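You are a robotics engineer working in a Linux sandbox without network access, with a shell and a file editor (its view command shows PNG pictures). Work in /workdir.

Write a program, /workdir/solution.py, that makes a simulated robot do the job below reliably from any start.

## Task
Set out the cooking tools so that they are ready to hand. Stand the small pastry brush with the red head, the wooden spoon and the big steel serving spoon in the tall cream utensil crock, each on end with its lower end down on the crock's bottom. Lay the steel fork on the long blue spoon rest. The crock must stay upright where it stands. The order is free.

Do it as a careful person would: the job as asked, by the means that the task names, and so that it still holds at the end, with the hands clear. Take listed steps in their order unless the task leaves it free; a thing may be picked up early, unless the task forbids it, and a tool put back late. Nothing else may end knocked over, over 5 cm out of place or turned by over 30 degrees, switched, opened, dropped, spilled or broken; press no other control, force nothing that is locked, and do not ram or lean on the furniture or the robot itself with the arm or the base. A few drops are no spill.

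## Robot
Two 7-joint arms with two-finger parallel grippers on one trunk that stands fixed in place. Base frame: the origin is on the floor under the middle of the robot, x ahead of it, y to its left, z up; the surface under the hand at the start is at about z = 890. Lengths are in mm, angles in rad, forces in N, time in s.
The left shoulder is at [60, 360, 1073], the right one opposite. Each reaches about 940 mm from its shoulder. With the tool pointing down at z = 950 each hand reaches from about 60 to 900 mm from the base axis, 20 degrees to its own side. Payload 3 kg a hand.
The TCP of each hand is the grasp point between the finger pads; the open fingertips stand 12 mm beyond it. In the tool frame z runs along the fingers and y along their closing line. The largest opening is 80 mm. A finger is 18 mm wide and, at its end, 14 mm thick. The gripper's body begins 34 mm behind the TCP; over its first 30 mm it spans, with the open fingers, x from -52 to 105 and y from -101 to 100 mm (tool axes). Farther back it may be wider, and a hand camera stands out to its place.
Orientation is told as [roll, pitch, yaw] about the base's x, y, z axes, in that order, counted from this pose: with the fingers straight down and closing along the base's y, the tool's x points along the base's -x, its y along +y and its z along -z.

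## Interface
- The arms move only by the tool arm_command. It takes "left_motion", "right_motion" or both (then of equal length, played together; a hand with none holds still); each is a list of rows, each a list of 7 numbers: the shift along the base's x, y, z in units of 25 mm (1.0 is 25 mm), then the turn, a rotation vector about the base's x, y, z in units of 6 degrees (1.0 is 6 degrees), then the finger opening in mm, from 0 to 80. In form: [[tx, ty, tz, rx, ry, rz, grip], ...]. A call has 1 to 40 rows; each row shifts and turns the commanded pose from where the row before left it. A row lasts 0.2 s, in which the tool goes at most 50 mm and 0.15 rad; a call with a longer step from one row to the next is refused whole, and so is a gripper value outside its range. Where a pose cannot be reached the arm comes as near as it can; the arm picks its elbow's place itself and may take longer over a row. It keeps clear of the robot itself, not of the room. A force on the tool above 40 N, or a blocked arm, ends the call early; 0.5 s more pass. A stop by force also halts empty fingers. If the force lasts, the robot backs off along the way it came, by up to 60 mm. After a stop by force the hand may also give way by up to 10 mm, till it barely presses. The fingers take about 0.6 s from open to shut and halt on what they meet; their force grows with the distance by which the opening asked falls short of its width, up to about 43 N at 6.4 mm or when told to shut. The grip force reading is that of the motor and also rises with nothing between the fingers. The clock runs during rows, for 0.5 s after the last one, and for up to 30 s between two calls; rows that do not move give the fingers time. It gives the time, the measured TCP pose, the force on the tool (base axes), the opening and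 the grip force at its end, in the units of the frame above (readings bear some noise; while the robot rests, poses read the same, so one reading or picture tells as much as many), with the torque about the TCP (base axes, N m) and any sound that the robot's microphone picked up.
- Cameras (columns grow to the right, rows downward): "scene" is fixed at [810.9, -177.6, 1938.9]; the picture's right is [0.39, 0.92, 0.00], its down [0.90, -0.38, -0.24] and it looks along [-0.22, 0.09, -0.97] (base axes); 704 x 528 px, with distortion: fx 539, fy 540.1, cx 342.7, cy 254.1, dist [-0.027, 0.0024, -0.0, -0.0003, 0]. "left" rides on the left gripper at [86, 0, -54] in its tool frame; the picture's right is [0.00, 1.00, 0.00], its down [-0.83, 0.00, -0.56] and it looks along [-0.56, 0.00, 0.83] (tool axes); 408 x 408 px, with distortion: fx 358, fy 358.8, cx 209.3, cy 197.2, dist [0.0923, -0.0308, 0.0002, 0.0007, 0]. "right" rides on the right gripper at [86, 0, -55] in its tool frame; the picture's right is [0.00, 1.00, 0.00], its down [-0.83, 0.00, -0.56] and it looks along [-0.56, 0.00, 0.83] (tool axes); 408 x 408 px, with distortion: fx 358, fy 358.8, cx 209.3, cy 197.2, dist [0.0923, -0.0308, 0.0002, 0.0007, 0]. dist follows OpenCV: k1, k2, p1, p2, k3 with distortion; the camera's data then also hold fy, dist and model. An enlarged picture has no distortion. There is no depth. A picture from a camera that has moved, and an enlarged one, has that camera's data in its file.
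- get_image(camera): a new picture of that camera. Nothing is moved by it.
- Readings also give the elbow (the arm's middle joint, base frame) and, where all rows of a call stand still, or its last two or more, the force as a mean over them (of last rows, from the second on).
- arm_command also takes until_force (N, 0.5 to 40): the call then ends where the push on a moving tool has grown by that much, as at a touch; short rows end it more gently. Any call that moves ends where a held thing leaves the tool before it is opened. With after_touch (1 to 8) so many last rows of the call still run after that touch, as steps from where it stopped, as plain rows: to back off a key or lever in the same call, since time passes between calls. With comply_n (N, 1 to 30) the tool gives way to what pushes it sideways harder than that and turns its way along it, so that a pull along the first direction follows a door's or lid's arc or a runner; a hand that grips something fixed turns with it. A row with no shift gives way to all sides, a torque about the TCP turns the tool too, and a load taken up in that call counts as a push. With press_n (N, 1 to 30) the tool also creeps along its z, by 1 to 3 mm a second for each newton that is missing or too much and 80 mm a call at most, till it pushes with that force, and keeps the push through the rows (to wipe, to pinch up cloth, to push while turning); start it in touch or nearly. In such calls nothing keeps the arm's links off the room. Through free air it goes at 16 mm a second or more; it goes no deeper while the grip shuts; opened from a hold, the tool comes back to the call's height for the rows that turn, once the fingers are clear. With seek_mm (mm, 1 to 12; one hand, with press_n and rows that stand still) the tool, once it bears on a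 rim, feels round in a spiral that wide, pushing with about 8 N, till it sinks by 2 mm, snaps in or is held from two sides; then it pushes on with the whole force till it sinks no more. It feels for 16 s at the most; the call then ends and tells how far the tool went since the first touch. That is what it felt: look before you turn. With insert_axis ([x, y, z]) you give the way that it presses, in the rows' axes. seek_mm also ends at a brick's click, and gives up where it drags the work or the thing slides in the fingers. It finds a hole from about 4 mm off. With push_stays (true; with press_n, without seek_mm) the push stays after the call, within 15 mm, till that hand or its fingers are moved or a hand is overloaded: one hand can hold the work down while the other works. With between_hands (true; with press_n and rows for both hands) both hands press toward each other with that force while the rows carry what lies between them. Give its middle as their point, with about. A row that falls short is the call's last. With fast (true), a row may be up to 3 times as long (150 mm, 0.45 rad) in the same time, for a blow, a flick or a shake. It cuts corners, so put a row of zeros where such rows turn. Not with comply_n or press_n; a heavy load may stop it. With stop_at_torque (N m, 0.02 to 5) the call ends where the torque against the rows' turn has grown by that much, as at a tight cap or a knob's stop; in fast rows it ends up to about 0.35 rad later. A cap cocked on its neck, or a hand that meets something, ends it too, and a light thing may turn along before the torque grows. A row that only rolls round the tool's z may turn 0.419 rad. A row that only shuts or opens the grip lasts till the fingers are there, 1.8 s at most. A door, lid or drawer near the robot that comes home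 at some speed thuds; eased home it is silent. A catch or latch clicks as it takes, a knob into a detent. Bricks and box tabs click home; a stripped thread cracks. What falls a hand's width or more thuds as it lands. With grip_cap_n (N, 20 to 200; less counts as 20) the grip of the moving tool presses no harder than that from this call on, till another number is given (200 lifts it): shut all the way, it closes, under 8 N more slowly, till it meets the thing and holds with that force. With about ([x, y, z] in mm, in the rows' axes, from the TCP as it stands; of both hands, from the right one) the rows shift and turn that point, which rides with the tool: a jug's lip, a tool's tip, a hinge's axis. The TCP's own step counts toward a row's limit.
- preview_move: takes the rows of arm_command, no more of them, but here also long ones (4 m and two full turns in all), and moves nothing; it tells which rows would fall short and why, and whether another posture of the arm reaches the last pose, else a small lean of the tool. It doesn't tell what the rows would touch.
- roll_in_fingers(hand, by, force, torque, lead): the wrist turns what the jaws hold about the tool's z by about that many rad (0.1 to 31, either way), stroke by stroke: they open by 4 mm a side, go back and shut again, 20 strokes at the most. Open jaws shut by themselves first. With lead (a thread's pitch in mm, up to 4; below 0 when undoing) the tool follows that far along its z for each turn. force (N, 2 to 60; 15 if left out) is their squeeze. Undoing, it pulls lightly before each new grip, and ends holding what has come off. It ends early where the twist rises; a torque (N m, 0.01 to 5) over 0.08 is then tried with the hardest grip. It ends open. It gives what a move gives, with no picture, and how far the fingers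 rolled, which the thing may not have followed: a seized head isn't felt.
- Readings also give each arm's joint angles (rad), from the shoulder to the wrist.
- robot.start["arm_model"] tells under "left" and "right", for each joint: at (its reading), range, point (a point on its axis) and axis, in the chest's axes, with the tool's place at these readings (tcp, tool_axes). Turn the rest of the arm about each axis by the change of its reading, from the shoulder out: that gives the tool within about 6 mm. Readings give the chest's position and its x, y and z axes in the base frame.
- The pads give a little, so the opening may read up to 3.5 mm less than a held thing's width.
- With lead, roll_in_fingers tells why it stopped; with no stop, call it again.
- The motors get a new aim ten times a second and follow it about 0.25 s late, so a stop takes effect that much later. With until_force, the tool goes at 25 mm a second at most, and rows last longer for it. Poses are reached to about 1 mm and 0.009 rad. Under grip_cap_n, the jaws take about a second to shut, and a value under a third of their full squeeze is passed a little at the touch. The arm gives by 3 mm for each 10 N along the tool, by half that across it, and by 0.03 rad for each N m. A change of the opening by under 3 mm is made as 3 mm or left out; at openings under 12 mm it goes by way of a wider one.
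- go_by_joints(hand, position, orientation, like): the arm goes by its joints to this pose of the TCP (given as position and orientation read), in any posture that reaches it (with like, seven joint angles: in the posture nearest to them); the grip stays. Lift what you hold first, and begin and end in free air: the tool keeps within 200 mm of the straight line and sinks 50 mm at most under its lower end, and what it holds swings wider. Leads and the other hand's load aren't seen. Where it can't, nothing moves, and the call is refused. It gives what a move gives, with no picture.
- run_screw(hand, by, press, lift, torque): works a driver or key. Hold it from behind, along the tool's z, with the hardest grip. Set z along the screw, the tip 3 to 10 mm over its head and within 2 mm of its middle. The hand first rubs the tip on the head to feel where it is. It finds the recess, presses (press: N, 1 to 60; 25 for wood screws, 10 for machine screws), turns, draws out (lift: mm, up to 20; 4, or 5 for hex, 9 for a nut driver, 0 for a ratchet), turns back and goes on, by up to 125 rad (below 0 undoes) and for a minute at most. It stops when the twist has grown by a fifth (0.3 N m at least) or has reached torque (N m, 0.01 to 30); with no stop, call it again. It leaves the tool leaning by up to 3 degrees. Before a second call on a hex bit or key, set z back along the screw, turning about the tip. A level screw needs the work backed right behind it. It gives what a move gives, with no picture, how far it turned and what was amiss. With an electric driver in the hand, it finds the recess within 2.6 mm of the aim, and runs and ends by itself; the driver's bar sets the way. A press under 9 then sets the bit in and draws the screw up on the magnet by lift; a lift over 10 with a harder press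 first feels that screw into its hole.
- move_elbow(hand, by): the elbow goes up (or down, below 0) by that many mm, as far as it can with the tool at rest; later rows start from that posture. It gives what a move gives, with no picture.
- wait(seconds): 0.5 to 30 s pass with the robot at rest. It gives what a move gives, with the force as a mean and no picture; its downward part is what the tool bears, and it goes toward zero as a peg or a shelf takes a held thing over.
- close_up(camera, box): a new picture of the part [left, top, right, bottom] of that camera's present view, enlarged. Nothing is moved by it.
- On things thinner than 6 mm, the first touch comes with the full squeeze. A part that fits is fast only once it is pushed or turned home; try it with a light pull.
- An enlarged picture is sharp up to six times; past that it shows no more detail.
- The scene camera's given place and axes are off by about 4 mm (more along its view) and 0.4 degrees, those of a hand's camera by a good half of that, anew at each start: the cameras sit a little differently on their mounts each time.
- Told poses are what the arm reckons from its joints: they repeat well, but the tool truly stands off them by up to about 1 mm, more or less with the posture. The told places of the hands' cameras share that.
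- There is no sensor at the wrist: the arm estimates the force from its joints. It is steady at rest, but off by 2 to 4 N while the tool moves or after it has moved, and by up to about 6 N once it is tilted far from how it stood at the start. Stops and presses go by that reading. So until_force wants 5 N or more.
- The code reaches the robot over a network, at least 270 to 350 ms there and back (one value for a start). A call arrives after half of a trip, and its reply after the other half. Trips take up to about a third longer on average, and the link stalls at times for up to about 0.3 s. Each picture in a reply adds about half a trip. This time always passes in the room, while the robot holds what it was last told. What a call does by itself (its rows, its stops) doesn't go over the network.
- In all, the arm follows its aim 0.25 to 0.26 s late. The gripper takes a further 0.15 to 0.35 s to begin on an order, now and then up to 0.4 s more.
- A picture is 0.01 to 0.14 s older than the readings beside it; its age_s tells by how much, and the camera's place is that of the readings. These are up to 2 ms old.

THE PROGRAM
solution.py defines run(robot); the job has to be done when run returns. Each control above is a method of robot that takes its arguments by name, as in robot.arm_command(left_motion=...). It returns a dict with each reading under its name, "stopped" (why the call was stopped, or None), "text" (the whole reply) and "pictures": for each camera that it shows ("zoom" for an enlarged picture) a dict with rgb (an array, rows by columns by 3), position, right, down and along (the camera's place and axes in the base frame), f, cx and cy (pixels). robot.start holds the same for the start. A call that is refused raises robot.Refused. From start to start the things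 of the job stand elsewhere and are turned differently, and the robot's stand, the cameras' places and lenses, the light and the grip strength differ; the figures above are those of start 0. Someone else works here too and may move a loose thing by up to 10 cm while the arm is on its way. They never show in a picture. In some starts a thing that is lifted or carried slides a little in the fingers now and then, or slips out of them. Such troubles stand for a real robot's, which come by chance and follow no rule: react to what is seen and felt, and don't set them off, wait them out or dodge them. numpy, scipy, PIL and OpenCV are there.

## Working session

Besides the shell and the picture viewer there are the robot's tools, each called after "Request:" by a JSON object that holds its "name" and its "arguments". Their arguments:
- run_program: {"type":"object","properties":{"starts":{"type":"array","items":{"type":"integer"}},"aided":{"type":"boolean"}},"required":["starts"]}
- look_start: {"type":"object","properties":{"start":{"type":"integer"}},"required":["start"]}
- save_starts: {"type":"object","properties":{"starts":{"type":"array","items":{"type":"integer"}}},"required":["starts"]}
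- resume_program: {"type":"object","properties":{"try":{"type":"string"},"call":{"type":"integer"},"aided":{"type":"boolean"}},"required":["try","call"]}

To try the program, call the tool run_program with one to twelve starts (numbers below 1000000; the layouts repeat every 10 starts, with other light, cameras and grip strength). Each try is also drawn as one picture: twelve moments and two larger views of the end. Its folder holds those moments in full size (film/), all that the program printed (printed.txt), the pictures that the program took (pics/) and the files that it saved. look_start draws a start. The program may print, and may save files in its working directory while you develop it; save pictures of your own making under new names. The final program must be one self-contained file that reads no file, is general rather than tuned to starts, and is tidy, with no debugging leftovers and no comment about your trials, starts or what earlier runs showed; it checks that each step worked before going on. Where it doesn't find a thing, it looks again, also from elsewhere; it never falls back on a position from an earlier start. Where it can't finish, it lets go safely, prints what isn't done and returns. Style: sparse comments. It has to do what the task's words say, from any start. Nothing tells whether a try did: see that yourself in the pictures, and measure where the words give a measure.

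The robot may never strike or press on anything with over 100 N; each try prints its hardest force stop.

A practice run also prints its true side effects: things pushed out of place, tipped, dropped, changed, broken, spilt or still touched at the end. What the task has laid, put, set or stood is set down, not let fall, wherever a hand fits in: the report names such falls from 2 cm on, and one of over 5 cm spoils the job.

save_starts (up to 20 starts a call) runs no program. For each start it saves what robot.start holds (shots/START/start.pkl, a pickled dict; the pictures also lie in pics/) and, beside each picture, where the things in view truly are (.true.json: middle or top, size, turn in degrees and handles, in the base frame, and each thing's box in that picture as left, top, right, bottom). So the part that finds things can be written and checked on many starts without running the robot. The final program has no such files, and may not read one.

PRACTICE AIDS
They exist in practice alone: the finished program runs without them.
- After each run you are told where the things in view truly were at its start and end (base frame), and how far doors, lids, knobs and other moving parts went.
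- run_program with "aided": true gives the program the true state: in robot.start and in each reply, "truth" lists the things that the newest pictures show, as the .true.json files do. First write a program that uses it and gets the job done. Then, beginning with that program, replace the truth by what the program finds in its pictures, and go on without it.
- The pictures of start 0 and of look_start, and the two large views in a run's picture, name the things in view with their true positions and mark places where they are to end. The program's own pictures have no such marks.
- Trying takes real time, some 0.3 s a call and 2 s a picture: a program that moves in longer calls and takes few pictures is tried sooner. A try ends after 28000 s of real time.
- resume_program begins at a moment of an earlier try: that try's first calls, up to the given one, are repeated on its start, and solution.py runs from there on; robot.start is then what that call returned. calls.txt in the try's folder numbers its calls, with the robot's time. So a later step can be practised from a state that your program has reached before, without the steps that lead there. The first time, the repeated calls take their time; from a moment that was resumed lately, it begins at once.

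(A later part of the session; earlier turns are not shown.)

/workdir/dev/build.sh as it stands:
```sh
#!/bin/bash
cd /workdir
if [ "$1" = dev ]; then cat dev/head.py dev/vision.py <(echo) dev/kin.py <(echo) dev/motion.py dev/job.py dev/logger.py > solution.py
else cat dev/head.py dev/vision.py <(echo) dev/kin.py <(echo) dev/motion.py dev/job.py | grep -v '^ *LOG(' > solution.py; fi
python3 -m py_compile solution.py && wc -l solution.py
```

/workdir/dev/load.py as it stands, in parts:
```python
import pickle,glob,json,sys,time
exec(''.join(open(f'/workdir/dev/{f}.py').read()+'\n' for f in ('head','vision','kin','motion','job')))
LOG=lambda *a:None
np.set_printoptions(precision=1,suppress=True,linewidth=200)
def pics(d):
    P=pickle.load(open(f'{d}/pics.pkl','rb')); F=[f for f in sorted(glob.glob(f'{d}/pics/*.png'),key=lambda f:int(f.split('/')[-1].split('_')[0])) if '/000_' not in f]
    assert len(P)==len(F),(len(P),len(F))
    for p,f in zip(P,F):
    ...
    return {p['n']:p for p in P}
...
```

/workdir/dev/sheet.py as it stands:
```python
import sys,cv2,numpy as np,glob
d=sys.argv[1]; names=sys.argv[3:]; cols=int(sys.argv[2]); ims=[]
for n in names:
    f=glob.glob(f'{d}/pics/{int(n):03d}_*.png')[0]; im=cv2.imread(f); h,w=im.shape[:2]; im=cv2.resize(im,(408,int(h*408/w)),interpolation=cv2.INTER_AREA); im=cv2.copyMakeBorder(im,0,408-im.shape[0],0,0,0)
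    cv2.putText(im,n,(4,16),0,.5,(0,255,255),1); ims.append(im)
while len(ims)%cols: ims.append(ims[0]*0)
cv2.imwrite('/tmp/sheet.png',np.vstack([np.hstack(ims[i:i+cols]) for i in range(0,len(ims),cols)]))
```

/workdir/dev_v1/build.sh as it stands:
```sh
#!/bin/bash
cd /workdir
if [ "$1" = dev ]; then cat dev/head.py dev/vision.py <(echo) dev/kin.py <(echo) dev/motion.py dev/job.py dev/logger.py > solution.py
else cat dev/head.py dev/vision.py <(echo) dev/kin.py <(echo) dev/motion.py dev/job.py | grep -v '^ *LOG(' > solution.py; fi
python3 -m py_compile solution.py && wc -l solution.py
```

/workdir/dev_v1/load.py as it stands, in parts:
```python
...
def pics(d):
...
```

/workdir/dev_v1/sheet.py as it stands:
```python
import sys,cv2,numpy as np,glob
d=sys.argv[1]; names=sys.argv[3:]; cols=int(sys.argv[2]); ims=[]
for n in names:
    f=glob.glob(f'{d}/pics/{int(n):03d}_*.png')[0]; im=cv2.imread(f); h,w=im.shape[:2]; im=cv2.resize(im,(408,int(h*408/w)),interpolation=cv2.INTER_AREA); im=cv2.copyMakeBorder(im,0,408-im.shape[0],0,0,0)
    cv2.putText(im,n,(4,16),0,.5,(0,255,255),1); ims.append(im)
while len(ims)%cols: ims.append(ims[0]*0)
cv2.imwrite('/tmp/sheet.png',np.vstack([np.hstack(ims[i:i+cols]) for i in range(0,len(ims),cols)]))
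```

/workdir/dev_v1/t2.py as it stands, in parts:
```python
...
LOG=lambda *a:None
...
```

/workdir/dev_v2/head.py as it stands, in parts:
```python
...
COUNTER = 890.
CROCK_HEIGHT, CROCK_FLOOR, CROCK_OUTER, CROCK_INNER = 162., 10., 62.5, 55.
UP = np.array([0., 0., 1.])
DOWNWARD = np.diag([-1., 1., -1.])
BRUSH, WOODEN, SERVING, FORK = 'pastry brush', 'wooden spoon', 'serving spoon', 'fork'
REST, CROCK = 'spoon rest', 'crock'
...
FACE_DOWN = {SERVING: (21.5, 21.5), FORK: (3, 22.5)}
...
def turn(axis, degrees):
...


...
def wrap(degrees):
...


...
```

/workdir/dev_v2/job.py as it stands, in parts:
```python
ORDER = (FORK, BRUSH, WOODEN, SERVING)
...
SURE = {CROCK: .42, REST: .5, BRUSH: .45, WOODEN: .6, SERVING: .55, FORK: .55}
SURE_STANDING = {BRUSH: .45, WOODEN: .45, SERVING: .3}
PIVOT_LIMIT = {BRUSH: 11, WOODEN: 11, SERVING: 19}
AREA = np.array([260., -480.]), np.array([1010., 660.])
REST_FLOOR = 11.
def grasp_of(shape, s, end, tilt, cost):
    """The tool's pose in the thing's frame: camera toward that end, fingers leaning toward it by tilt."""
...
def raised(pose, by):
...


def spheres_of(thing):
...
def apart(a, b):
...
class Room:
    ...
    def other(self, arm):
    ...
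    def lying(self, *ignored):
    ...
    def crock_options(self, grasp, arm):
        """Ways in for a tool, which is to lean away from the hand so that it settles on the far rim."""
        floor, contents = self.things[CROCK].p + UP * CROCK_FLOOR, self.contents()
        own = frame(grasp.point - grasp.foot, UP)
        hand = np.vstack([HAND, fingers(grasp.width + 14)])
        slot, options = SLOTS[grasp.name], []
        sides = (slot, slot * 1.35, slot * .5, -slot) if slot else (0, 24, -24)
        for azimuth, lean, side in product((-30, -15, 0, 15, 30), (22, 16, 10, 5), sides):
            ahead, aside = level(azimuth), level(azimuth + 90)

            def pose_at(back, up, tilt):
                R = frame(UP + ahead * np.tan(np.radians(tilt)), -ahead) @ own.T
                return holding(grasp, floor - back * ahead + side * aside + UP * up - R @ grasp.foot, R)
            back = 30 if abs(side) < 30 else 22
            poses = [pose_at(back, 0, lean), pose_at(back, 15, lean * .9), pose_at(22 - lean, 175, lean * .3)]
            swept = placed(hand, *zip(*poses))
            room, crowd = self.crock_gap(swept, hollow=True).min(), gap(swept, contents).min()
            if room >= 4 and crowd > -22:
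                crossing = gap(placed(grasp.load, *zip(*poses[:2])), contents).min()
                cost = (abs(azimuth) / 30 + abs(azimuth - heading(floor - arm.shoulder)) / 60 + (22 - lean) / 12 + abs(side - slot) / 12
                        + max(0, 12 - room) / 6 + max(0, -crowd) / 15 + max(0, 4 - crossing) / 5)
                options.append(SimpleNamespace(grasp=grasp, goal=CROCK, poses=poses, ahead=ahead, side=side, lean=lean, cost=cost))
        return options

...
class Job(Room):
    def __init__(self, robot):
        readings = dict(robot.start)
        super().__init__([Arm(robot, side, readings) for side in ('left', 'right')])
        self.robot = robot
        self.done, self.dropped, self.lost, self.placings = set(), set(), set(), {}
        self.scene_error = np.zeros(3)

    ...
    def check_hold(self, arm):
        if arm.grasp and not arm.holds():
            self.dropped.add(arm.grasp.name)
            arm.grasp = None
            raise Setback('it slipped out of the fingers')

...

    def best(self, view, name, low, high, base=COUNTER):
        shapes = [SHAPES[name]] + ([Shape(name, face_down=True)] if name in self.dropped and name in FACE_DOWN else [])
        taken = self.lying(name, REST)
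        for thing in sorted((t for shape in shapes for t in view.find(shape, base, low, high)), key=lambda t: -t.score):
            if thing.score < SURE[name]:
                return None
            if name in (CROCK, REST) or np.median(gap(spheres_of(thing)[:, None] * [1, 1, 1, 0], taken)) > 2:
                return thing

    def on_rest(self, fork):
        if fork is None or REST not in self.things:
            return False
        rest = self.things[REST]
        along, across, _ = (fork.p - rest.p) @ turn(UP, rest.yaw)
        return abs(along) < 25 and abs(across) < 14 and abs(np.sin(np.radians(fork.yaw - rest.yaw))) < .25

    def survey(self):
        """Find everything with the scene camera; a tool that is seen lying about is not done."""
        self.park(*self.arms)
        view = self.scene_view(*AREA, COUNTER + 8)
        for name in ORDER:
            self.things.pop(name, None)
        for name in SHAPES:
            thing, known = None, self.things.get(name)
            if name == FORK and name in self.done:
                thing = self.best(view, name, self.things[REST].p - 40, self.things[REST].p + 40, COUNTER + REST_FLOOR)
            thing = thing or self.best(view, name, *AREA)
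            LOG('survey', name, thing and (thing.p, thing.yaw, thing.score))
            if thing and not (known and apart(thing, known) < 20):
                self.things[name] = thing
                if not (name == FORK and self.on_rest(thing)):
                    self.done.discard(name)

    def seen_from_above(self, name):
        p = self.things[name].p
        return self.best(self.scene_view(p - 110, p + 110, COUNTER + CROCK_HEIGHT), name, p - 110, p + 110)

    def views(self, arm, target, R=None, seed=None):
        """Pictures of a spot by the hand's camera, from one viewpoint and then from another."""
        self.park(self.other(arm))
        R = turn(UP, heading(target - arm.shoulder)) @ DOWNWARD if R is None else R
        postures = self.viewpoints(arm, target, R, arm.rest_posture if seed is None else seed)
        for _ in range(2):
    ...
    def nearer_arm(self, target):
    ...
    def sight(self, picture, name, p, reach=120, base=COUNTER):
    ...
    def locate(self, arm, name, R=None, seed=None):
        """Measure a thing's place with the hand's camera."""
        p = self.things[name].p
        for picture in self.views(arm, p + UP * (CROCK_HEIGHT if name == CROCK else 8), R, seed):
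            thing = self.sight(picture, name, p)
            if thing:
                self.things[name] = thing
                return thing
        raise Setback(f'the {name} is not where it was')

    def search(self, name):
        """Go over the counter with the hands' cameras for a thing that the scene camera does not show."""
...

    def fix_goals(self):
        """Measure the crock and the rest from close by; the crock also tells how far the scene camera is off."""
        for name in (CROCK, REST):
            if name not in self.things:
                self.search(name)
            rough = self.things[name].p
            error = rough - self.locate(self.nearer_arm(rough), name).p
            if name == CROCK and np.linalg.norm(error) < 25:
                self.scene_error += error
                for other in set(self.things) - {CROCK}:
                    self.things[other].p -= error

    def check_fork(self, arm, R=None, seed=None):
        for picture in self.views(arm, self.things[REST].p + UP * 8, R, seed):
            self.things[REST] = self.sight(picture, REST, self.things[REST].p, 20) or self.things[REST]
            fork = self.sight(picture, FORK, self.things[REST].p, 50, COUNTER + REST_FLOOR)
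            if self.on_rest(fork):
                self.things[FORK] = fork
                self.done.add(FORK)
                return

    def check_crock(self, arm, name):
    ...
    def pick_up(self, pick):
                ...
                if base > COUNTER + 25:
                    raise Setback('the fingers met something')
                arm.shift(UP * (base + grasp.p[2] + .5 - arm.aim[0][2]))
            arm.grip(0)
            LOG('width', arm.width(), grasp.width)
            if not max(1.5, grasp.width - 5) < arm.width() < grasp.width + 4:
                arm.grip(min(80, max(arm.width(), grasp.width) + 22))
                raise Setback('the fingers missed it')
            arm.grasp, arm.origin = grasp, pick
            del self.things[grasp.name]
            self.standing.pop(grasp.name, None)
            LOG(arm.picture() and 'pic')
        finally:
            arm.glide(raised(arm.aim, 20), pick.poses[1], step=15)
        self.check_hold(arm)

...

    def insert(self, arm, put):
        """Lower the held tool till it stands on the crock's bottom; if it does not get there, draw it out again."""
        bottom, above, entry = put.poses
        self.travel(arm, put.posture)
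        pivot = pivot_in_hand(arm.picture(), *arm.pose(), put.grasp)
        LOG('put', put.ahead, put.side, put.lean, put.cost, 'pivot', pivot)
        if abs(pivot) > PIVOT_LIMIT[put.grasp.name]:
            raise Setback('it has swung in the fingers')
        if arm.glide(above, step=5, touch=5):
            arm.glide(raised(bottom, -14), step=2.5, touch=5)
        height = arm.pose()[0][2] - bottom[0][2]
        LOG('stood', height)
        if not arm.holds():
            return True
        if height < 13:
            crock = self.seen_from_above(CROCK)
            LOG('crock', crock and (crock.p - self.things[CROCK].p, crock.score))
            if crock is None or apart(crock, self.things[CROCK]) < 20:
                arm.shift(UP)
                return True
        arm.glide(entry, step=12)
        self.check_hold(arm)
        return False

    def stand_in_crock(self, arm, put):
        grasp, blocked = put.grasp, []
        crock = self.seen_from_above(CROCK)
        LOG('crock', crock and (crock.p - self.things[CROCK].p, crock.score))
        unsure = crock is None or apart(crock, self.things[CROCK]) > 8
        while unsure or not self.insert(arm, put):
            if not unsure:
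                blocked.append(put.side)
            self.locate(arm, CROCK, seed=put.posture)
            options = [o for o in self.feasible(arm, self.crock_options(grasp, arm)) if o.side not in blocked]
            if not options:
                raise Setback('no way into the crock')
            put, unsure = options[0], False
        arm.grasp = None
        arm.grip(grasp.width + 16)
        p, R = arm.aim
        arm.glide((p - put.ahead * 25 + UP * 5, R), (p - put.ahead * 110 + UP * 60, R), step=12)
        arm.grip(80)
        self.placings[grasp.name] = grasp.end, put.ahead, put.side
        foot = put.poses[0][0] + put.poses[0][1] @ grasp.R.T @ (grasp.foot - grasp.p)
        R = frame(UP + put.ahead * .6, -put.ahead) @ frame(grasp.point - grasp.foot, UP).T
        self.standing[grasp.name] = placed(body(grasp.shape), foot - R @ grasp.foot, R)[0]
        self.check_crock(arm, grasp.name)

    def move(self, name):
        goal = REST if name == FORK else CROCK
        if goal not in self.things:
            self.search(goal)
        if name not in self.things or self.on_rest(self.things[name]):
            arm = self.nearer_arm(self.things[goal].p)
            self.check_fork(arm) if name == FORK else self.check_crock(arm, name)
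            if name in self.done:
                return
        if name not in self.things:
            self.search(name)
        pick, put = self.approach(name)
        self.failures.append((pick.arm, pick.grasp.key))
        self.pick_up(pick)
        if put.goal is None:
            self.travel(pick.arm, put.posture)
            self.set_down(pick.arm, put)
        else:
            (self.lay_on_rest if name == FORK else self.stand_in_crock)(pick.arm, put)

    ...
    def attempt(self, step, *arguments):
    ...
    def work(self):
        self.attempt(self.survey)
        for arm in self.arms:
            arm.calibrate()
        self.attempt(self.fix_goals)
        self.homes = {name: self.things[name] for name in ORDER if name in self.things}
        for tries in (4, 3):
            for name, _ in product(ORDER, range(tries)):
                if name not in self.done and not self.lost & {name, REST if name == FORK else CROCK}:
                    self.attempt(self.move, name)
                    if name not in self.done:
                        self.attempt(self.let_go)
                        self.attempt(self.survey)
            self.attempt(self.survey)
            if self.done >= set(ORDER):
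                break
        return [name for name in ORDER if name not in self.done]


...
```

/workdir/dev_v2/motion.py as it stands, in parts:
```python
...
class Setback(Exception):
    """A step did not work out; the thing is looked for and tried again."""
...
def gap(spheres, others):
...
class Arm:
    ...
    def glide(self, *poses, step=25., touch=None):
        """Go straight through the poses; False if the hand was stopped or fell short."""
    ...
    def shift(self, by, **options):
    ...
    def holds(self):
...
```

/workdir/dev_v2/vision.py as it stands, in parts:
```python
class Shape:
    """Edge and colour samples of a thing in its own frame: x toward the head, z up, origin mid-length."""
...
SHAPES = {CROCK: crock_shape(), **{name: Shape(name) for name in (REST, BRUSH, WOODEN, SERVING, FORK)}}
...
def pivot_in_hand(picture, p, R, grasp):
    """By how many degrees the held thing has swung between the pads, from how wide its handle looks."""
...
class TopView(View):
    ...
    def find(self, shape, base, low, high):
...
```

View /workdir/runs/008_start0/film.png

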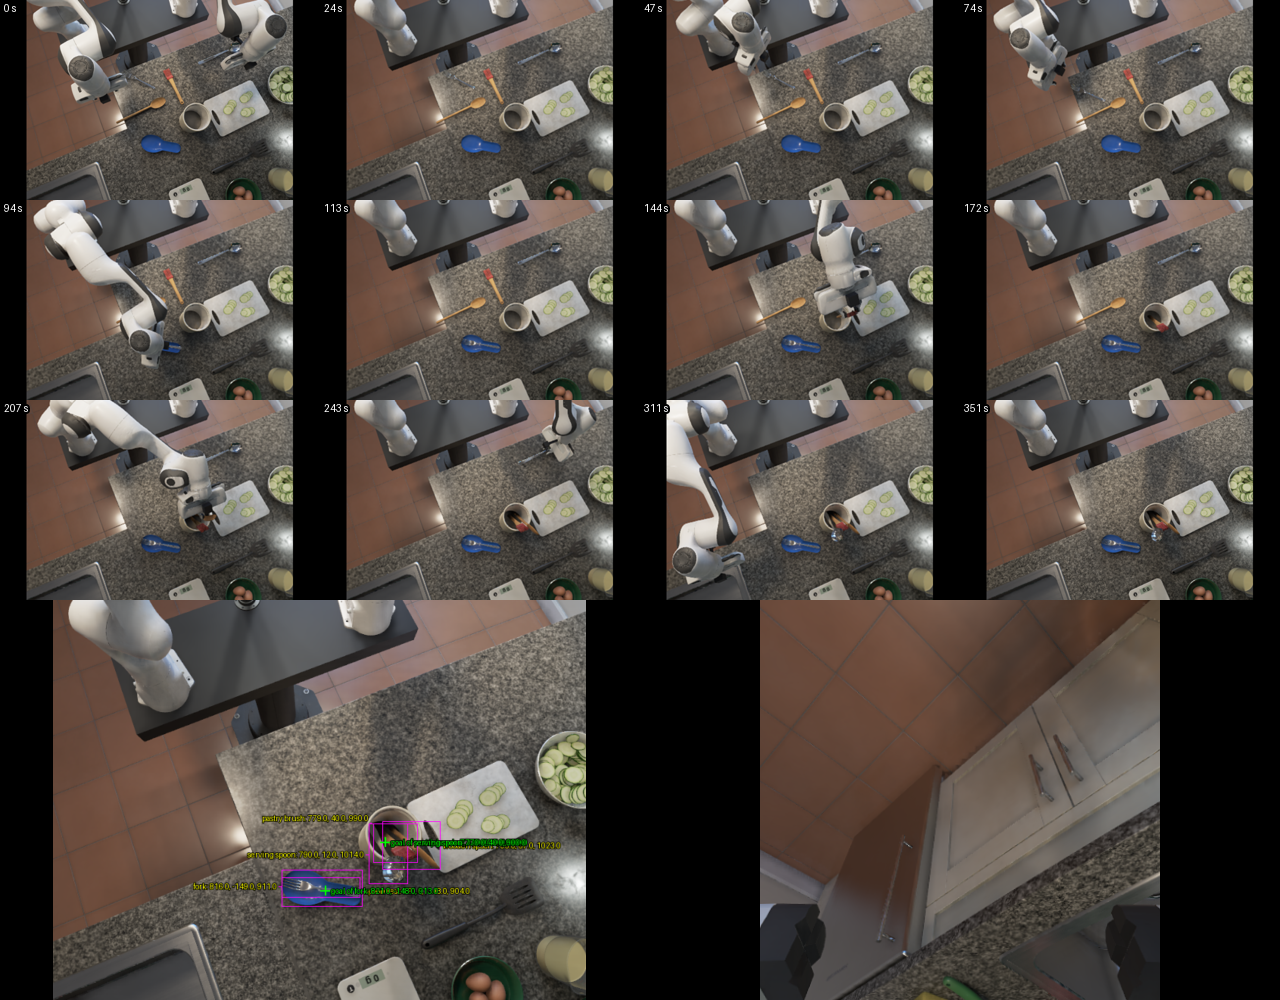

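```bash
cd /workdir && cat > dev/scores.py <<'E'
import sys,re,collections,numpy as np
S=collections.defaultdict(list)
for d in sys.argv[1:]:
    for l in open(d+'/log.txt'):
        l=l.rstrip()
        m=re.match(r'## (survey|sight) (.*?) \(\[.*\] \S+ (\S+?)( \w+)?\)$',l)
        if m: S[m[1],m[2]].append(float(m[3]))
        m=re.match(r'## near (.*?) \[.*\] \S+ (\S+) (\S+)$',l)
        if m: S['near',m[1]].append(float(m[2])); S['nearmargin',m[1]].append(float(m[2])-float(m[3]))
        m=re.match(r'## standing (.*?) (\S+) \[',l)
        if m: S['standing',m[1]].append(float(m[2]))
        m=re.match(r'## plan (.*?) (left|right)',l)
        if m: name=m[1]
        m=re.match(r'## put .* pivot (\S+)',l)
        if m: S['pivot',name].append(float(m[1]))
        m=re.match(r'## (stood|laid|touch) (\S+)',l)
        if m: S[m[1],name].append(float(m[2]))
        m=re.match(r'## width (\S+) (\S+)',l)
        if m: S['width',name].append(float(m[1])-float(m[2]))
        m=re.match(r'## crock \(\[.*\] (\S+)\)',l)
        if m: S['above','crock'].append(float(m[1]))
        m=re.match(r'## camera shift \w+ (\S+)',l)
        if m: S['shift',''].append(float(m[1]))
for k in sorted(S):
    v=np.sort(S[k]); print(f'{k[0]:10s} {k[1][:8]:8s} n={len(v):3d} low',v[:4].round(2).tolist(),'med',np.median(v).round(2),'high',v[-3:].round(2).tolist())
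E
python3 dev/scores.py runs/008_start*; python3 - <<'E'
exec(open('/workdir/dev/load.py').read())
P=pics('/workdir/runs/008_start3')
print([(n,p['call'],p['asked'] or p['cam']) for n,p in P.items() if p['cam'] in('left','right')])
E
grep -n -B4 'pivot' runs/008_start3/log.txt | cut -c1-150
```

```text
above      crock    n= 31 low [0.59, 0.6, 0.6, 0.64] med 0.71 high [0.79, 0.8, 0.83]
laid       fork     n= 10 low [-0.0, 0.85, 0.94, 0.95] med 0.95 high [1.07, 1.33, 2.06]
laid       wooden s n=  1 low [0.41] med 0.41 high [0.41]
near       fork     n= 13 low [0.03, 0.05, 0.35, 0.58] med 0.65 high [0.73, 0.75, 0.76]
near       pastry b n= 11 low [0.81, 0.82, 0.82, 0.83] med 0.83 high [0.92, 0.93, 0.93]
near       serving  n= 12 low [0.58, 0.67, 0.68, 0.68] med 0.72 high [0.74, 0.75, 0.8]
near       spoon re n= 10 low [0.65, 0.72, 0.84, 0.91] med 0.92 high [0.93, 0.96, 0.97]
near       wooden s n= 11 low [0.91, 0.91, 0.91, 0.92] med 0.92 high [0.93, 0.93, 0.94]
nearmargin fork     n= 13 low [-0.38, -0.14, -0.04, 0.05] med 0.06 high [0.07, 0.07, 0.09]
nearmargin pastry b n= 11 low [0.02, 0.07, 0.08, 0.08] med 0.23 high [0.25, 0.26, 0.28]
nearmargin serving  n= 12 low [0.02, 0.05, 0.05, 0.06] med 0.06 high [0.08, 0.09, 0.11]
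nearmargin spoon re n= 10 low [0.65, 0.72, 0.84, 0.91] med 0.92 high [0.93, 0.96, 0.97]
nearmargin wooden s n= 11 low [0.14, 0.15, 0.16, 0.16] med 0.16 high [0.17, 0.17, 0.19]
pivot      pastry b n= 11 low [-8.0, -6.0, -4.0, 0.0] med 2.0 high [4.0, 6.0, 6.0]
pivot      serving  n= 10 low [4.0, 8.0, 8.0, 8.0] med 9.0 high [10.0, 10.0, 14.0]
pivot      wooden s n= 11 low [-2.0, 0.0, 0.0, 2.0] med 2.0 high [10.0, 10.0, 14.0]
shift               n= 20 low [-3.7, -1.81, -1.56, -1.31] med -0.24 high [0.83, 0.83, 3.22]
sight      crock    n= 43 low [0.43, 0.48, 0.49, 0.51] med 0.59 high [0.77, 0.78, 0.78]
sight      fork     n= 23 low [0.61, 0.66, 0.67, 0.68] med 0.82 high [0.88, 0.89, 0.9]
sight      pastry b n= 11 low [0.75, 0.84, 0.85, 0.85] med 0.86 high [0.89, 0.9, 0.91]
sight      serving  n= 12 low [0.58, 0.67, 0.7, 0.71] med 0.74 high [0.76, 0.77, 0.78]
sight      spoon re n= 20 low [0.63, 0.68, 0.71, 0.72] med 0.86 high [0.92, 0.92, 0.94]
sight      wooden s n= 11 low [0.89, 0.89, 0.89, 0.89] med 0.9 high [0.91, 0.92, 0.94]
standing   pastry b n= 30 low [0.5, 0.56, 0.6, 0.61] med 0.72 high [0.76, 0.79, 0.79]
standing   serving  n= 10 low [0.35, 0.46, 0.48, 0.52] med 0.54 high [0.55, 0.6, 0.61]
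standing   wooden s n= 20 low [0.54, 0.65, 0.65, 0.68] med 0.74 high [0.82, 0.82, 0.82]
stood      pastry b n= 11 low [-3.28, -2.62, -0.65, -0.56] med 1.72 high [6.92, 11.54, 45.52]
stood      serving  n= 10 low [-6.99, -6.85, -4.66, -3.3] med -3.15 high [0.0, 2.01, 5.0]
stood      wooden s n= 10 low [-4.04, -1.47, 0.03, 1.56] med 2.14 high [3.03, 4.53, 5.66]
survey     crock    n= 31 low [0.55, 0.58, 0.59, 0.59] med 0.71 high [0.83, 0.86, 0.86]
survey     fork     n= 31 low [0.65, 0.66, 0.66, 0.72] med 0.85 high [0.9, 0.9, 0.9]
survey     pastry b n= 14 low [0.83, 0.83, 0.87, 0.87] med 0.88 high [0.91, 0.91, 0.91]
survey     serving  n= 22 low [0.56, 0.56, 0.56, 0.56] med 0.8 high [0.84, 0.84, 0.89]
survey     spoon re n= 31 low [0.76, 0.77, 0.78, 0.79] med 0.9 high [0.95, 0.96, 0.96]
survey     wooden s n= 15 low [0.9, 0.91, 0.91, 0.91] med 0.92 high [0.93, 0.93, 0.93]
width      fork     n= 10 low [1.6, 1.6, 1.6, 1.6] med 1.6 high [1.8, 1.9, 1.9]
width      pastry b n= 11 low [-1.05, -1.05, -1.04, -0.94] med -0.84 high [-0.75, -0.75, -0.74]
width      serving  n= 12 low [0.98, 1.18, 1.28, 1.38] med 1.38 high [1.58, 1.58, 1.78]
width      wooden s n= 11 low [-1.7, -1.5, -1.5, -1.4] med -1.3 high [-1.2, -1.1, -0.9]
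[(10, 8, 'left'), (14, 11, 'right'), (18, 14, 'left'), (22, 17, 'right'), (24, 19, 'right'), (28, 22, 'right'), (33, 26, 'right'), (39, 30, 'right'), (48, 37, 'right'), (54, 41, 'left'), (58, 44, 'left'), (63, 48, 'left'), (72, 55, 'left'), (85, 65, 'left'), (90, 69, 'right'), (94, 72, 'right'), (98, 76, 'right'), (104, 81, 'right'), (123, 97, 'left'), (126, 100, 'left'), (131, 104, 'left'), (138, 110, 'left'), (148, 119, 'left'), (151, 121, 'left'), (154, 124, 'left'), (158, 128, 'left'), (165, 134, 'left'), (175, 143, 'left')]
91-      held pastry brush c=[70.5 -0.3 52.6] h=[37.2 -0.1 33.6] foot=1144.0
92-54 go_by_joints l t=112.2 p=[821.8, 43.8, 1266.3] w=16.8 F=[-1.0, -2.0, 1.5] dq=0.02
93-      held pastry brush c=[70.4 -0.8 53.3] h=[37.  -0.8 34.4] foot=1075.0
94-55 get_image left
95:## put [1. 0. 0.] 0 22 0.42 pivot -8.00
--
136-      held wooden spoon c=[32.9  0.4 29. ] h=[80.4  0.6 57.1] foot=1147.0
137-80 go_by_joints r t=167.9 p=[803.2, 67.3, 1259.4] w=9.6 F=[-0.6, 1.9, -3.1] dq=0.01
138-      held wooden spoon c=[32.7 -0.5 28.9] h=[79.9  0.6 57.4] foot=1076.0
139-81 get_image right
140:## put [0.97 0.26 0.  ] 24 16 1.27 pivot 14.00
--
189-      held wooden spoon c=[37.4 -0.4 31.4] h=[84.7 -0.2 59.9] foot=1142.0
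190-109 go_by_joints l t=228.0 p=[809.3, 67.9, 1260.3] w=9.9 F=[-2.9, -3.3, 0.3] dq=0.04
191-      held wooden spoon c=[38.1 -0.8 31.5] h=[85.4 -0.6 59.9] foot=1072.0
192-110 get_image left
193:## put [1. 0. 0.] 24 16 0.93 pivot 4.00
--
235-      held serving spoon c=[30.5 -0.5 30.9] h=[63.2 -1.6 49.6] foot=1141.0
236-133 go_by_joints l t=275.6 p=[815.3, 31.9, 1248.8] w=9.2 F=[-0.4, -0.9, -0.1] dq=0.01
237-      held serving spoon c=[30.2 -0.9 30.5] h=[62.3 -0.9 50. ] foot=1072.0
238-134 get_image left
239:## put [1. 0. 0.] -12.00 16 2.27 pivot 8.00
```

```bash
cd /workdir && python3 dev/sheet.py runs/008_start3 4 63 72 98 104 131 138 158 165; grep -B12 -A22 'stood 45' runs/008_start*/log.txt | cut -d- -f2- | cut -c1-165; grep -l 'stood 11.5' runs/008*/log.txt
```

```text
77 arm_command l t=141.8 p=[649.7, 281.1, 996.4] w=16.5 F=[-0.8, -1.7, -2.7]
      held pastry brush c=[71.  -0.4 54. ] h=[37.9  0.1 35. ] foot=979.0
78 close_up scene
## crock ([-0.1  0.4  0. ] 0.77)
79 go_by_joints l t=145.3 p=[736.0, 120.7, 1336.2] w=16.5 F=[-0.3, -3.3, -1.7] dq=0.10
      held pastry brush c=[68.4 -0.9 57.4] h=[35.  -0.8 36.8] foot=1144.0
80 go_by_joints l t=146.7 p=[802.3, 96.5, 1266.6] w=16.5 F=[2.5, -2.3, -1.0] dq=0.01
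      held pastry brush c=[68.3 -0.6 58.2] h=[35.5 -0.6 36.9] foot=1074.0
81 get_image left
## put [1. 0. 0.] 0 22 0.37 pivot 0.00
82 arm_command l t=154.1 p=[813.6, 97.3, 1126.5] w=16.5 F=[-0.3, -3.6, -1.1] !! stopped in row 30 (left hand): TOUCH
      held pastry brush c=[68.2 -0.4 57.8] h=[35.4 -0.4 37.5] foot=937.0
runs/008_start9/log.txt:## stood 45.52
83 arm_command l t=157.2 p=[801.8, 97.5, 1266.3] w=16.5 F=[0.0, -3.2, -1.0]
      held pastry brush c=[65.3 -0.5 60. ] h=[33.  -0.5 38. ] foot=1075.0
84 go_by_joints l t=158.9 p=[651.4, 109.9, 1259.3] w=16.5 F=[1.6, -1.4, -2.1] dq=0.02
      held pastry brush c=[64.6  0.  59.3] h=[33.  -0.9 38.4] foot=1074.0
85 go_by_joints l t=160.5 p=[596.0, 54.1, 1251.9] w=16.5 F=[-0.3, -2.0, -0.5] dq=0.01
      held pastry brush c=[65.5 -0.1 60. ] h=[33.  -0.5 37.6] foot=1095.0
86 get_image left
## sight crock ([ 0.9 -0.7  0. ] 0.00 0.43 True)
87 go_by_joints l t=162.6 p=[534.6, 89.2, 1252.4] w=16.5 F=[1.8, -1.3, 0.0] dq=0.03
      held pastry brush c=[65.  -0.2 59.6] h=[32.7 -0.5 38.2] foot=1095.0
88 go_by_joints l t=164.7 p=[802.8, 119.9, 1266.0] w=16.5 F=[-0.1, -3.5, 0.1] dq=0.01
      held pastry brush c=[65.1 -0.2 59.8] h=[32.8 -1.  37.8] foot=1075.0
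89 get_image left
## put [1. 0. 0.] 24 22 2.37 pivot 2.00
90 arm_command l t=172.8 p=[816.2, 120.9, 1100.1] w=16.5 F=[-1.0, -2.3, -1.6]
      held pastry brush c=[65.5 -0.6 60.2] h=[32.8 -0.7 37.9] foot=911.0
91 arm_command l t=175.1 p=[819.9, 120.0, 1087.9] w=16.5 F=[1.4, -3.0, 0.0] !! stopped in row 8 (left hand): TOUCH
      held pastry brush c=[65.2 -0.8 60.4] h=[33.4 -0.9 38.5] foot=900.0
## stood 6.92
92 close_up scene
## crock None
93 arm_command l t=176.7 p=[819.3, 119.9, 1088.5] w=16.5 F=[0.7, -4.4, -0.8]
runs/008_start4/log.txt
```

View /tmp/sheet.png

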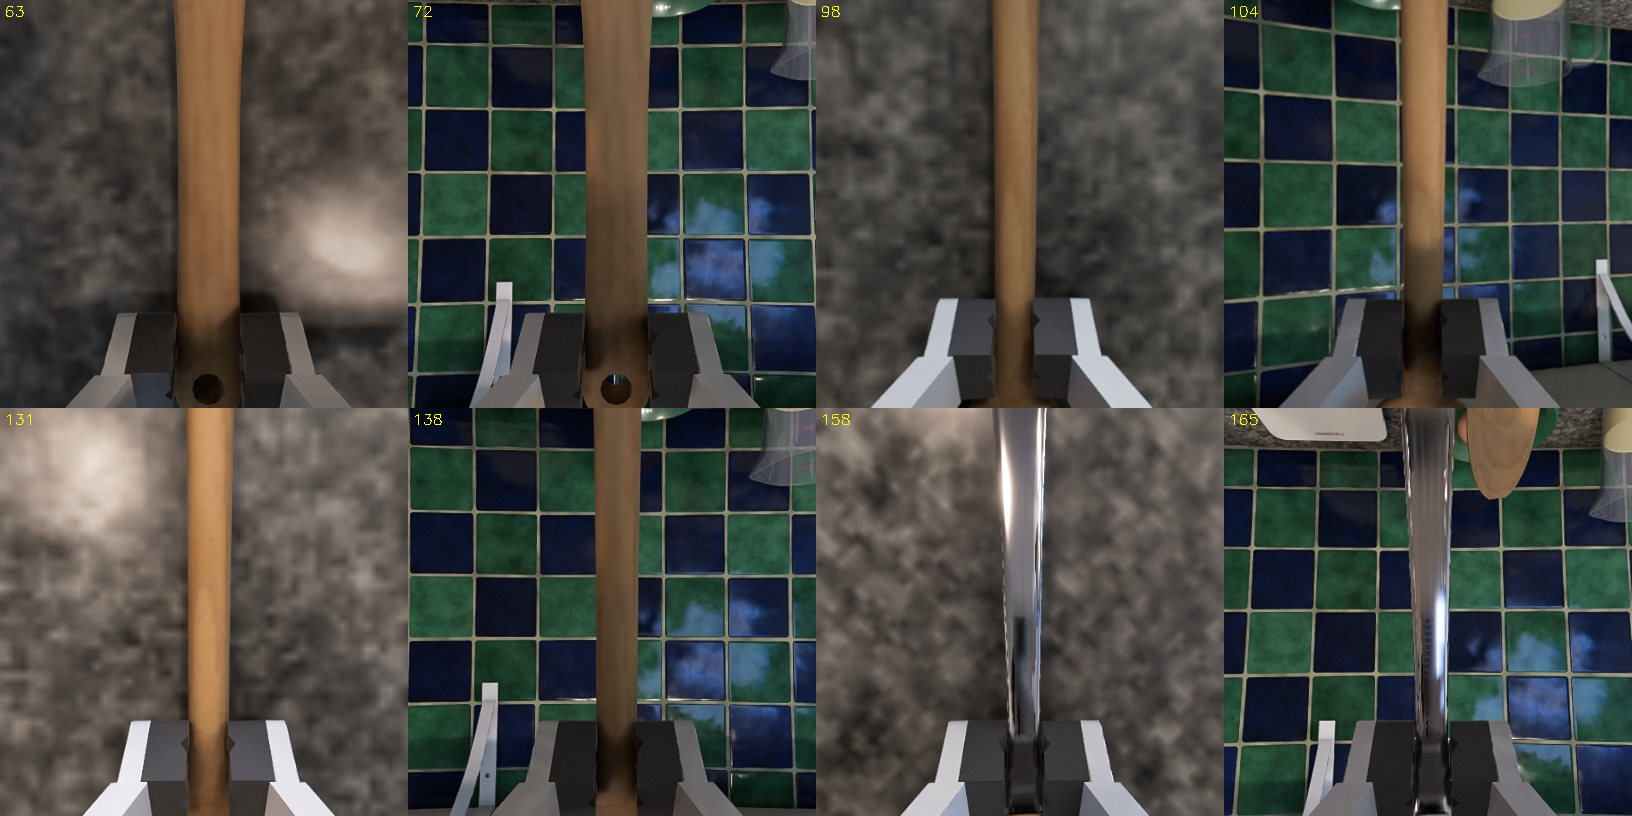

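```bash
cd /workdir && cat > dev/t17.py <<'E'
exec(open('/workdir/dev/load.py').read())
import re
out=[]
for d in sys.argv[1:]:
    P={p['call']:p for p in pics(d).values() if p['asked'] in('left','right')}
    call=0; shift={}; held=None
    for l in open(d+'/log.txt'):
        if l[0].isdigit(): call=int(l.split()[0])
        m=re.match(r'## camera shift (\w+) (\S+)',l)
        if m: shift[m[1]]=float(m[2])
        m=re.match(r'## plan (.*?) (left|right) (\S+) (\S+) (\S+)',l)
        if m: g=grasp_of(SHAPES[m[1]],float(m[3]),float(m[4]),float(m[5]),0); h0=None
        m=re.match(r'\s+held (.*) c=\[(.*?)\] h=\[(.*?)\]',l)
        if m:
            c,h=np.array(m[2].split(),float),np.array(m[3].split(),float); held=np.degrees(np.arctan2(*(h-c)[[2,0]]))
            if h0 is None: h0=held; c0=c
        if (l.startswith('## pic') or 'pivot' in l) and g.name!=FORK:
            p=P[call]; s=p['cam']; pic=dict(p['pic']); pic['position']=pic['position']+np.array(pic['right'])*shift[s]
            e=pivot_in_hand(pic,np.array(p['state'][s+'_position']),Rot.from_euler('xyz',p['state'][s+'_orientation']).as_matrix()@DOWNWARD,g)
            if 'pivot' in l: out.append((g.name[:4],d[-2:],s[0],e0,e,round(wrap(held-h0)),round(c[2]-c0[2])))
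            else: e0=e
for o in sorted(out): print(*o, 'diff',o[4]-o[3])
E
python3 dev/t17.py runs/008_start*; grep -h 'sight serving' runs/008_start[46]/log.txt; grep -B6 -A3 'stood 11.5' runs/008_start4/log.txt | cut -c1-150
```

```text
past t0 l 0.0 4.0 -1 1 diff 4.0
past t1 l 0.0 6.0 0 1 diff 6.0
past t2 l 2.0 4.0 0 0 diff 2.0
past t3 l -8.0 -8.0 1 1 diff 0.0
past t4 r 0.0 -4.0 4 7 diff -4.0
past t5 r 0.0 2.0 0 0 diff 2.0
past t6 l -8.0 -6.0 4 4 diff 2.0
past t7 r -2.0 4.0 0 0 diff 6.0
past t8 l 2.0 6.0 -2 1 diff 4.0
past t9 l 0.0 0.0 4 5 diff 0.0
past t9 l 0.0 2.0 6 6 diff 2.0
serv t0 l 2.0 10.0 0 0 diff 8.0
serv t1 l 4.0 10.0 -4 -3 diff 6.0
serv t2 r -6.0 10.0 -5 0 diff 16.0
serv t3 l 6.0 8.0 0 0 diff 2.0
serv t4 l -8.0 8.0 -3 -1 diff 16.0
serv t5 l -10.0 14.0 -6 -4 diff 24.0
serv t6 l 0.0 4.0 1 0 diff 4.0
serv t7 l 4.0 8.0 0 0 diff 4.0
serv t8 l 6.0 8.0 -1 0 diff 2.0
serv t9 l 6.0 10.0 0 0 diff 4.0
wood t0 r 0.0 2.0 0 0 diff 2.0
wood t1 l 0.0 0.0 1 5 diff 0.0
wood t2 l 0.0 10.0 -1 1 diff 10.0
wood t3 l 4.0 4.0 -1 0 diff 0.0
wood t3 r 2.0 14.0 -1 0 diff 12.0
wood t4 l 0.0 0.0 1 2 diff 0.0
wood t5 l -2.0 2.0 -1 0 diff 4.0
wood t6 r 0.0 2.0 0 0 diff 2.0
wood t7 r 0.0 10.0 -1 1 diff 10.0
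wood t8 r 2.0 2.0 -1 0 diff 0.0
wood t9 r 0.0 -2.0 0 1 diff -2.0
## sight serving spoon ([0.56 0.22 0.  ] 109.60 0.77 False)
## sight serving spoon ([0.02 1.29 0.  ] 109.95 0.75 False)
## sight serving spoon ([ 1.27 -1.3   0.  ] -25.00 0.76 False)
## sight serving spoon ([ 3.94 -2.74  0.  ] -25.30 0.58 False)
58 get_image right
## put [1. 0. 0.] 0 22 0.78 pivot -4.00
59 arm_command r t=121.9 p=[832.8, 17.1, 1095.6] w=35.2 F=[-1.0, -0.9, 0.8]
      held pastry brush c=[64.4 -0.  60.2] h=[95.2  0.  83.8] foot=906.0
60 arm_command r t=124.0 p=[835.1, 16.3, 1089.2] w=35.2 F=[-0.4, 0.2, 1.7] !! stopped in row 6 (right hand): TOUCH
      held pastry brush c=[64.5 -0.8 60.9] h=[95.3  0.  83.5] foot=900.0
## stood 11.54
61 close_up scene
## crock None
62 arm_command r t=125.7 p=[834.5, 16.9, 1089.9] w=35.2 F=[-1.1, -0.9, 0.1]
```

```bash
cd /workdir && python3 - <<'E'
import re
s=open('dev/job.py').read()
def rep(a,b,n=1):
    global s
    assert s.count(a)==n,(a,s.count(a))
    s=s.replace(a,b)
rep("""PIVOT_LIMIT = {BRUSH: 11, WOODEN: 11, SERVING: 19}
AREA = np.array([260., -480.]), np.array([1010., 660.])""","""CERTAIN = .7
PIVOT_RANGE = {BRUSH: (-15, 15), WOODEN: (-13, 17), SERVING: (-7, 21)}
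AREA = np.array([260., -430.]), np.array([1010., 660.])""")
rep("pose_at(22 - lean, 175, lean * .3)]","pose_at(0, 175, lean * .3)]")
rep("self.done, self.dropped, self.lost, self.placings = set(), set(), set(), {}","self.done, self.handled, self.lost, self.placings, self.unconfirmed = set(), set(), set(), {}, []")
rep("            self.dropped.add(arm.grasp.name)\n","")
rep("""        shapes = [SHAPES[name]] + ([Shape(name, face_down=True)] if name in self.dropped and name in FACE_DOWN else [])
        taken = self.lying(name, REST)
        for thing in sorted((t for shape in shapes for t in view.find(shape, base, low, high)), key=lambda t: -t.score):
            if thing.score < SURE[name]:
                return None
            if name in (CROCK, REST) or np.median(gap(spheres_of(thing)[:, None] * [1, 1, 1, 0], taken)) > 2:
                return thing
""","""        shapes = [SHAPES[name]] + ([Shape(name, face_down=True)] if name in self.handled and name in FACE_DOWN else [])
        taken = self.lying(name, REST)
        for thing in sorted((t for shape in shapes for t in view.find(shape, base, low, high)), key=lambda t: -t.score):
            if thing.score < SURE[name]:
                return None
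            if wary and thing.score < CERTAIN and (name in self.done or self.doubted(thing)):
                continue
            if name in (CROCK, REST) or np.median(gap(spheres_of(thing)[:, None] * [1, 1, 1, 0], taken)) > 2:
                return thing

    def doubted(self, thing):
        return any(other.shape.name == thing.shape.name and apart(other, thing) < 20 for other in self.unconfirmed)
""")
rep("def best(self, view, name, low, high, base=COUNTER):","def best(self, view, name, low, high, base=COUNTER, wary=False):")
rep("""            thing, known = None, self.things.get(name)
            if name == FORK and name in self.done:
                thing = self.best(view, name, self.things[REST].p - 40, self.things[REST].p + 40, COUNTER + REST_FLOOR)
            thing = thing or self.best(view, name, *AREA)
            LOG('survey', name, thing and (thing.p, thing.yaw, thing.score))
            if thing and not (known and apart(thing, known) < 20):
                self.things[name] = thing
                if not (name == FORK and self.on_rest(thing)):
                    self.done.discard(name)
""","""            if name == FORK and name in self.handled:
                rest = self.things[REST].p
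                if self.accept_fork(self.best(view, name, rest - 40, rest + 40, COUNTER + REST_FLOOR)):
                    continue
            thing, known = self.best(view, name, *AREA, wary=True), self.things.get(name)
            LOG('survey', name, thing and (thing.p, thing.yaw, thing.score))
            if thing and not (known and apart(thing, known) < 20):
                self.things[name] = thing
                self.done.discard(name)
""")
rep("""    def on_rest(self, fork):
        if fork is None or REST not in self.things:
            return False
        rest = self.things[REST]
        along, across, _ = (fork.p - rest.p) @ turn(UP, rest.yaw)
        return abs(along) < 25 and abs(across) < 14 and abs(np.sin(np.radians(fork.yaw - rest.yaw))) < .25
""","""    def accept_fork(self, fork):
        \"\"\"Count the fork as done if it is seen lying along the middle of the rest.\"\"\"
        if fork is None:
            return False
        rest = self.things[REST]
        along, across, _ = (fork.p - rest.p) @ turn(UP, rest.yaw)
        LOG('on rest', along, across, wrap(fork.yaw - rest.yaw), fork.score)
        if abs(along) > 25 or abs(across) > 14 or abs(np.sin(np.radians(fork.yaw - rest.yaw))) > .25:
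            return False
        self.things[FORK] = fork
        self.done.add(FORK)
        return True
""")
rep("""        p = self.things[name].p
        for picture in self.views(arm, p + UP * (CROCK_HEIGHT if name == CROCK else 8), R, seed):
            thing = self.sight(picture, name, p)
            if thing:
                self.things[name] = thing
                return thing
        raise Setback(f'the {name} is not where it was')
""","""        known = self.things[name]
        for picture in self.views(arm, known.p + UP * (CROCK_HEIGHT if name == CROCK else 8), R, seed):
            thing = self.sight(picture, name, known.p)
            if thing:
                self.things[name] = thing
                return thing
        if name in ORDER and self.doubted(known):
            return known
        self.unconfirmed.append(known)
        raise Setback(f'the {name} is not where it was')
""")
rep('''"""Measure a thing's place with the hand's camera."""''','''"""Measure a thing's place with the hand's camera, or trust the scene camera if that shows it there once more."""''')
rep("""            fork = self.sight(picture, FORK, self.things[REST].p, 50, COUNTER + REST_FLOOR)
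            if self.on_rest(fork):
                self.things[FORK] = fork
                self.done.add(FORK)
                return
""","""            if self.accept_fork(self.sight(picture, FORK, self.things[REST].p, 50, COUNTER + REST_FLOOR)):
                return
""")
rep("if name not in self.things or self.on_rest(self.things[name]):","if name not in self.things and name in self.handled:")
rep("""            arm.grasp, arm.origin = grasp, pick
""","""            arm.grasp, arm.origin = grasp, pick
            self.handled.add(grasp.name)
""")
rep("def insert(self, arm, put):","def insert(self, arm, put, slack):")
rep("""        if abs(pivot) > PIVOT_LIMIT[put.grasp.name]:
            raise Setback('it has swung in the fingers')
        if arm.glide(above, step=5, touch=5):
            arm.glide(raised(bottom, -14), step=2.5, touch=5)
""","""        if not PIVOT_RANGE[put.grasp.name][0] < pivot < PIVOT_RANGE[put.grasp.name][1]:
            raise Setback('it has swung in the fingers')
        if arm.glide(above, step=5, touch=6) or arm.holds() and arm.shift(UP * 10) and arm.glide(above, step=4, touch=5):
            arm.glide(raised(bottom, -30), step=2.5, touch=5)
""")
rep("if height < 13:","if height < slack:")
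rep("while unsure or not self.insert(arm, put):","while unsure or not self.insert(arm, put, 14 + 5 * len(blocked)):")
open('dev/job.py','w').write(s)
E
python3 dev/t2.py; grep -h -B3 'stood' runs/008_start*/log.txt | grep -E 'held|stood' | paste - - - | awk '{print $2, $(NF-3), $NF}' | sort | tr '\n' ';'
```

```text
0 | fork r (103, 196, 0) 0.2 0.5 | past l (186, 0, 30) 0.0 0.6 az0 s0 l22 | wood r (183, 0, 30) 0.0 1.0 az0 s24 l16 | serv l (172, 0, 30) 0.0 2.4 az0 s-24 l10 2.2s
1 | fork l (103, 0, 15) 0.1 0.0 | past l (186, 0, 20) 1.7 2.2 az-15 s0 l16 | wood l (183, 0, 20) 0.4 2.1 az-15 s24 l16 | serv l (172, 0, 20) 0.4 3.9 az-15 s-24 l5 2.7s
2 | fork r (103, 196, 15) 0.3 0.0 | past l (186, 0, 20) 0.4 2.0 az-15 s0 l16 | wood l (183, 0, 20) 0.4 1.9 az-15 s24 l16 | serv r (172, 0, 20) 0.4 2.9 az0 s-24 l5 2.6s
3 | fork r (103, 196, 0) 0.2 0.0 | past l (18, 208, 30) 6.0 0.4 az0 s0 l22 | wood l (183, 0, 30) 0.3 1.2 az-15 s24 l16 | serv l (172, 0, 30) 0.0 3.3 az0 s-32 l10 2.1s
4 | fork r (103, 0, 0) 0.0 0.1 | past r (186, 0, 30) 0.1 0.8 az0 s0 l22 | wood l (183, 0, 30) 0.1 1.0 az0 s24 l16 | serv l (172, 0, 30) 1.3 2.4 az0 s-24 l10 2.4s
5 | fork r (103, 196, 28) 0.5 1.5 | past r (186, 0, 30) 0.1 1.0 az15 s0 l22 | wood l (183, 0, 20) 0.4 1.0 az0 s24 l16 | serv l (172, 0, 30) 0.0 3.0 az0 s-24 l10 2.1s
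6 | fork r (103, 0, 0) 0.0 0.7 | past l (186, 0, 10) 1.8 3.4 az15 s0 l5 | wood r (183, 0, 20) 0.4 1.0 az0 s24 l16 | serv l (172, 0, 30) 0.0 3.1 az0 s-24 l10 2.4s
7 | fork r (103, 0, 15) 0.1 0.0 | past r (186, 0, 30) 0.0 0.5 az0 s0 l22 | wood r (183, 0, 30) 0.0 0.9 az0 s24 l16 | serv l (172, 0, 20) 1.1 3.8 az0 s-24 l5 2.4s
8 | fork r (103, 0, 0) 0.0 0.1 | past l (186, 0, 30) 0.0 1.5 az-15 s0 l16 | wood r (183, 0, 30) 0.0 1.1 az0 s24 l16 | serv l (172, 0, 20) 0.4 2.7 az-15 s-24 l10 2.3s
9 | fork r (103, 196, 28) 0.5 3.3 | past l (18, 208, 30) 6.0 0.4 az0 s0 l22 | wood r (183, 0, 20) 0.4 2.4 az15 s32 l16 | serv l (172, 0, 30) 0.0 3.2 az0 s-32 l10 2.1s
pastry foot=899.0 -0.56;pastry foot=899.0 5.34;pastry foot=900.0 -0.65;pastry foot=900.0 -2.62;pastry foot=900.0 -3.28;pastry foot=900.0 0.89;pastry foot=900.0 1.72;pastry foot=900.0 11.54;pastry foot=900.0 2.64;pastry h=[32.8 foot=911.0;pastry h=[81.4 foot=911.0;serving foot=896.0 5.00;serving foot=899.0 -3.30;serving foot=899.0 -4.66;serving foot=899.0 -6.99;serving foot=899.0 0.00;serving foot=899.0 2.01;serving foot=900.0 -0.29;serving foot=900.0 -3.05;serving foot=900.0 -3.25;serving foot=900.0 -6.85;wooden foot=899.0 -1.47;wooden foot=899.0 -4.04;wooden foot=899.0 0.03;wooden foot=899.0 1.56;wooden foot=899.0 2.46;wooden foot=899.0 2.83;wooden foot=899.0 3.03;wooden foot=899.0 4.53;wooden foot=899.0 5.66;wooden h=[57. foot=916.0;
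```

```bash
cd /workdir && python3 - <<'E'
s=open('dev/job.py').read()
def rep(a,b,n=1):
    global s
    assert s.count(a)==n,(a,s.count(a))
    s=s.replace(a,b)
rep('''    def fix_goals(self):
        """Measure the crock and the rest from close by; the crock also tells how far the scene camera is off."""
        for name in (CROCK, REST):
            if name not in self.things:
                self.search(name)
            rough = self.things[name].p
            error = rough - self.locate(self.nearer_arm(rough), name).p
            if name == CROCK and np.linalg.norm(error) < 25:
                self.scene_error += error
                for other in set(self.things) - {CROCK}:
                    self.things[other].p -= error
''','''    def fix_goal(self, name):
        """Measure the crock or the rest from close by; the crock also tells how far the scene camera is off."""
        if name not in self.things:
            return self.search(name)
        rough = self.things[name].p
        error = rough - self.locate(self.nearer_arm(rough), name).p
        if name == CROCK and np.linalg.norm(error) < 25:
            self.scene_error += error
            for other in set(self.things) - {CROCK}:
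                self.things[other].p -= error
''')
rep("""        self.attempt(self.fix_goals)
""","""        for name in (CROCK, REST):
            self.attempt(self.fix_goal, name)
""")
open('dev/job.py','w').write(s)
E
dev/build.sh dev
```

```text
1228 solution.py
```

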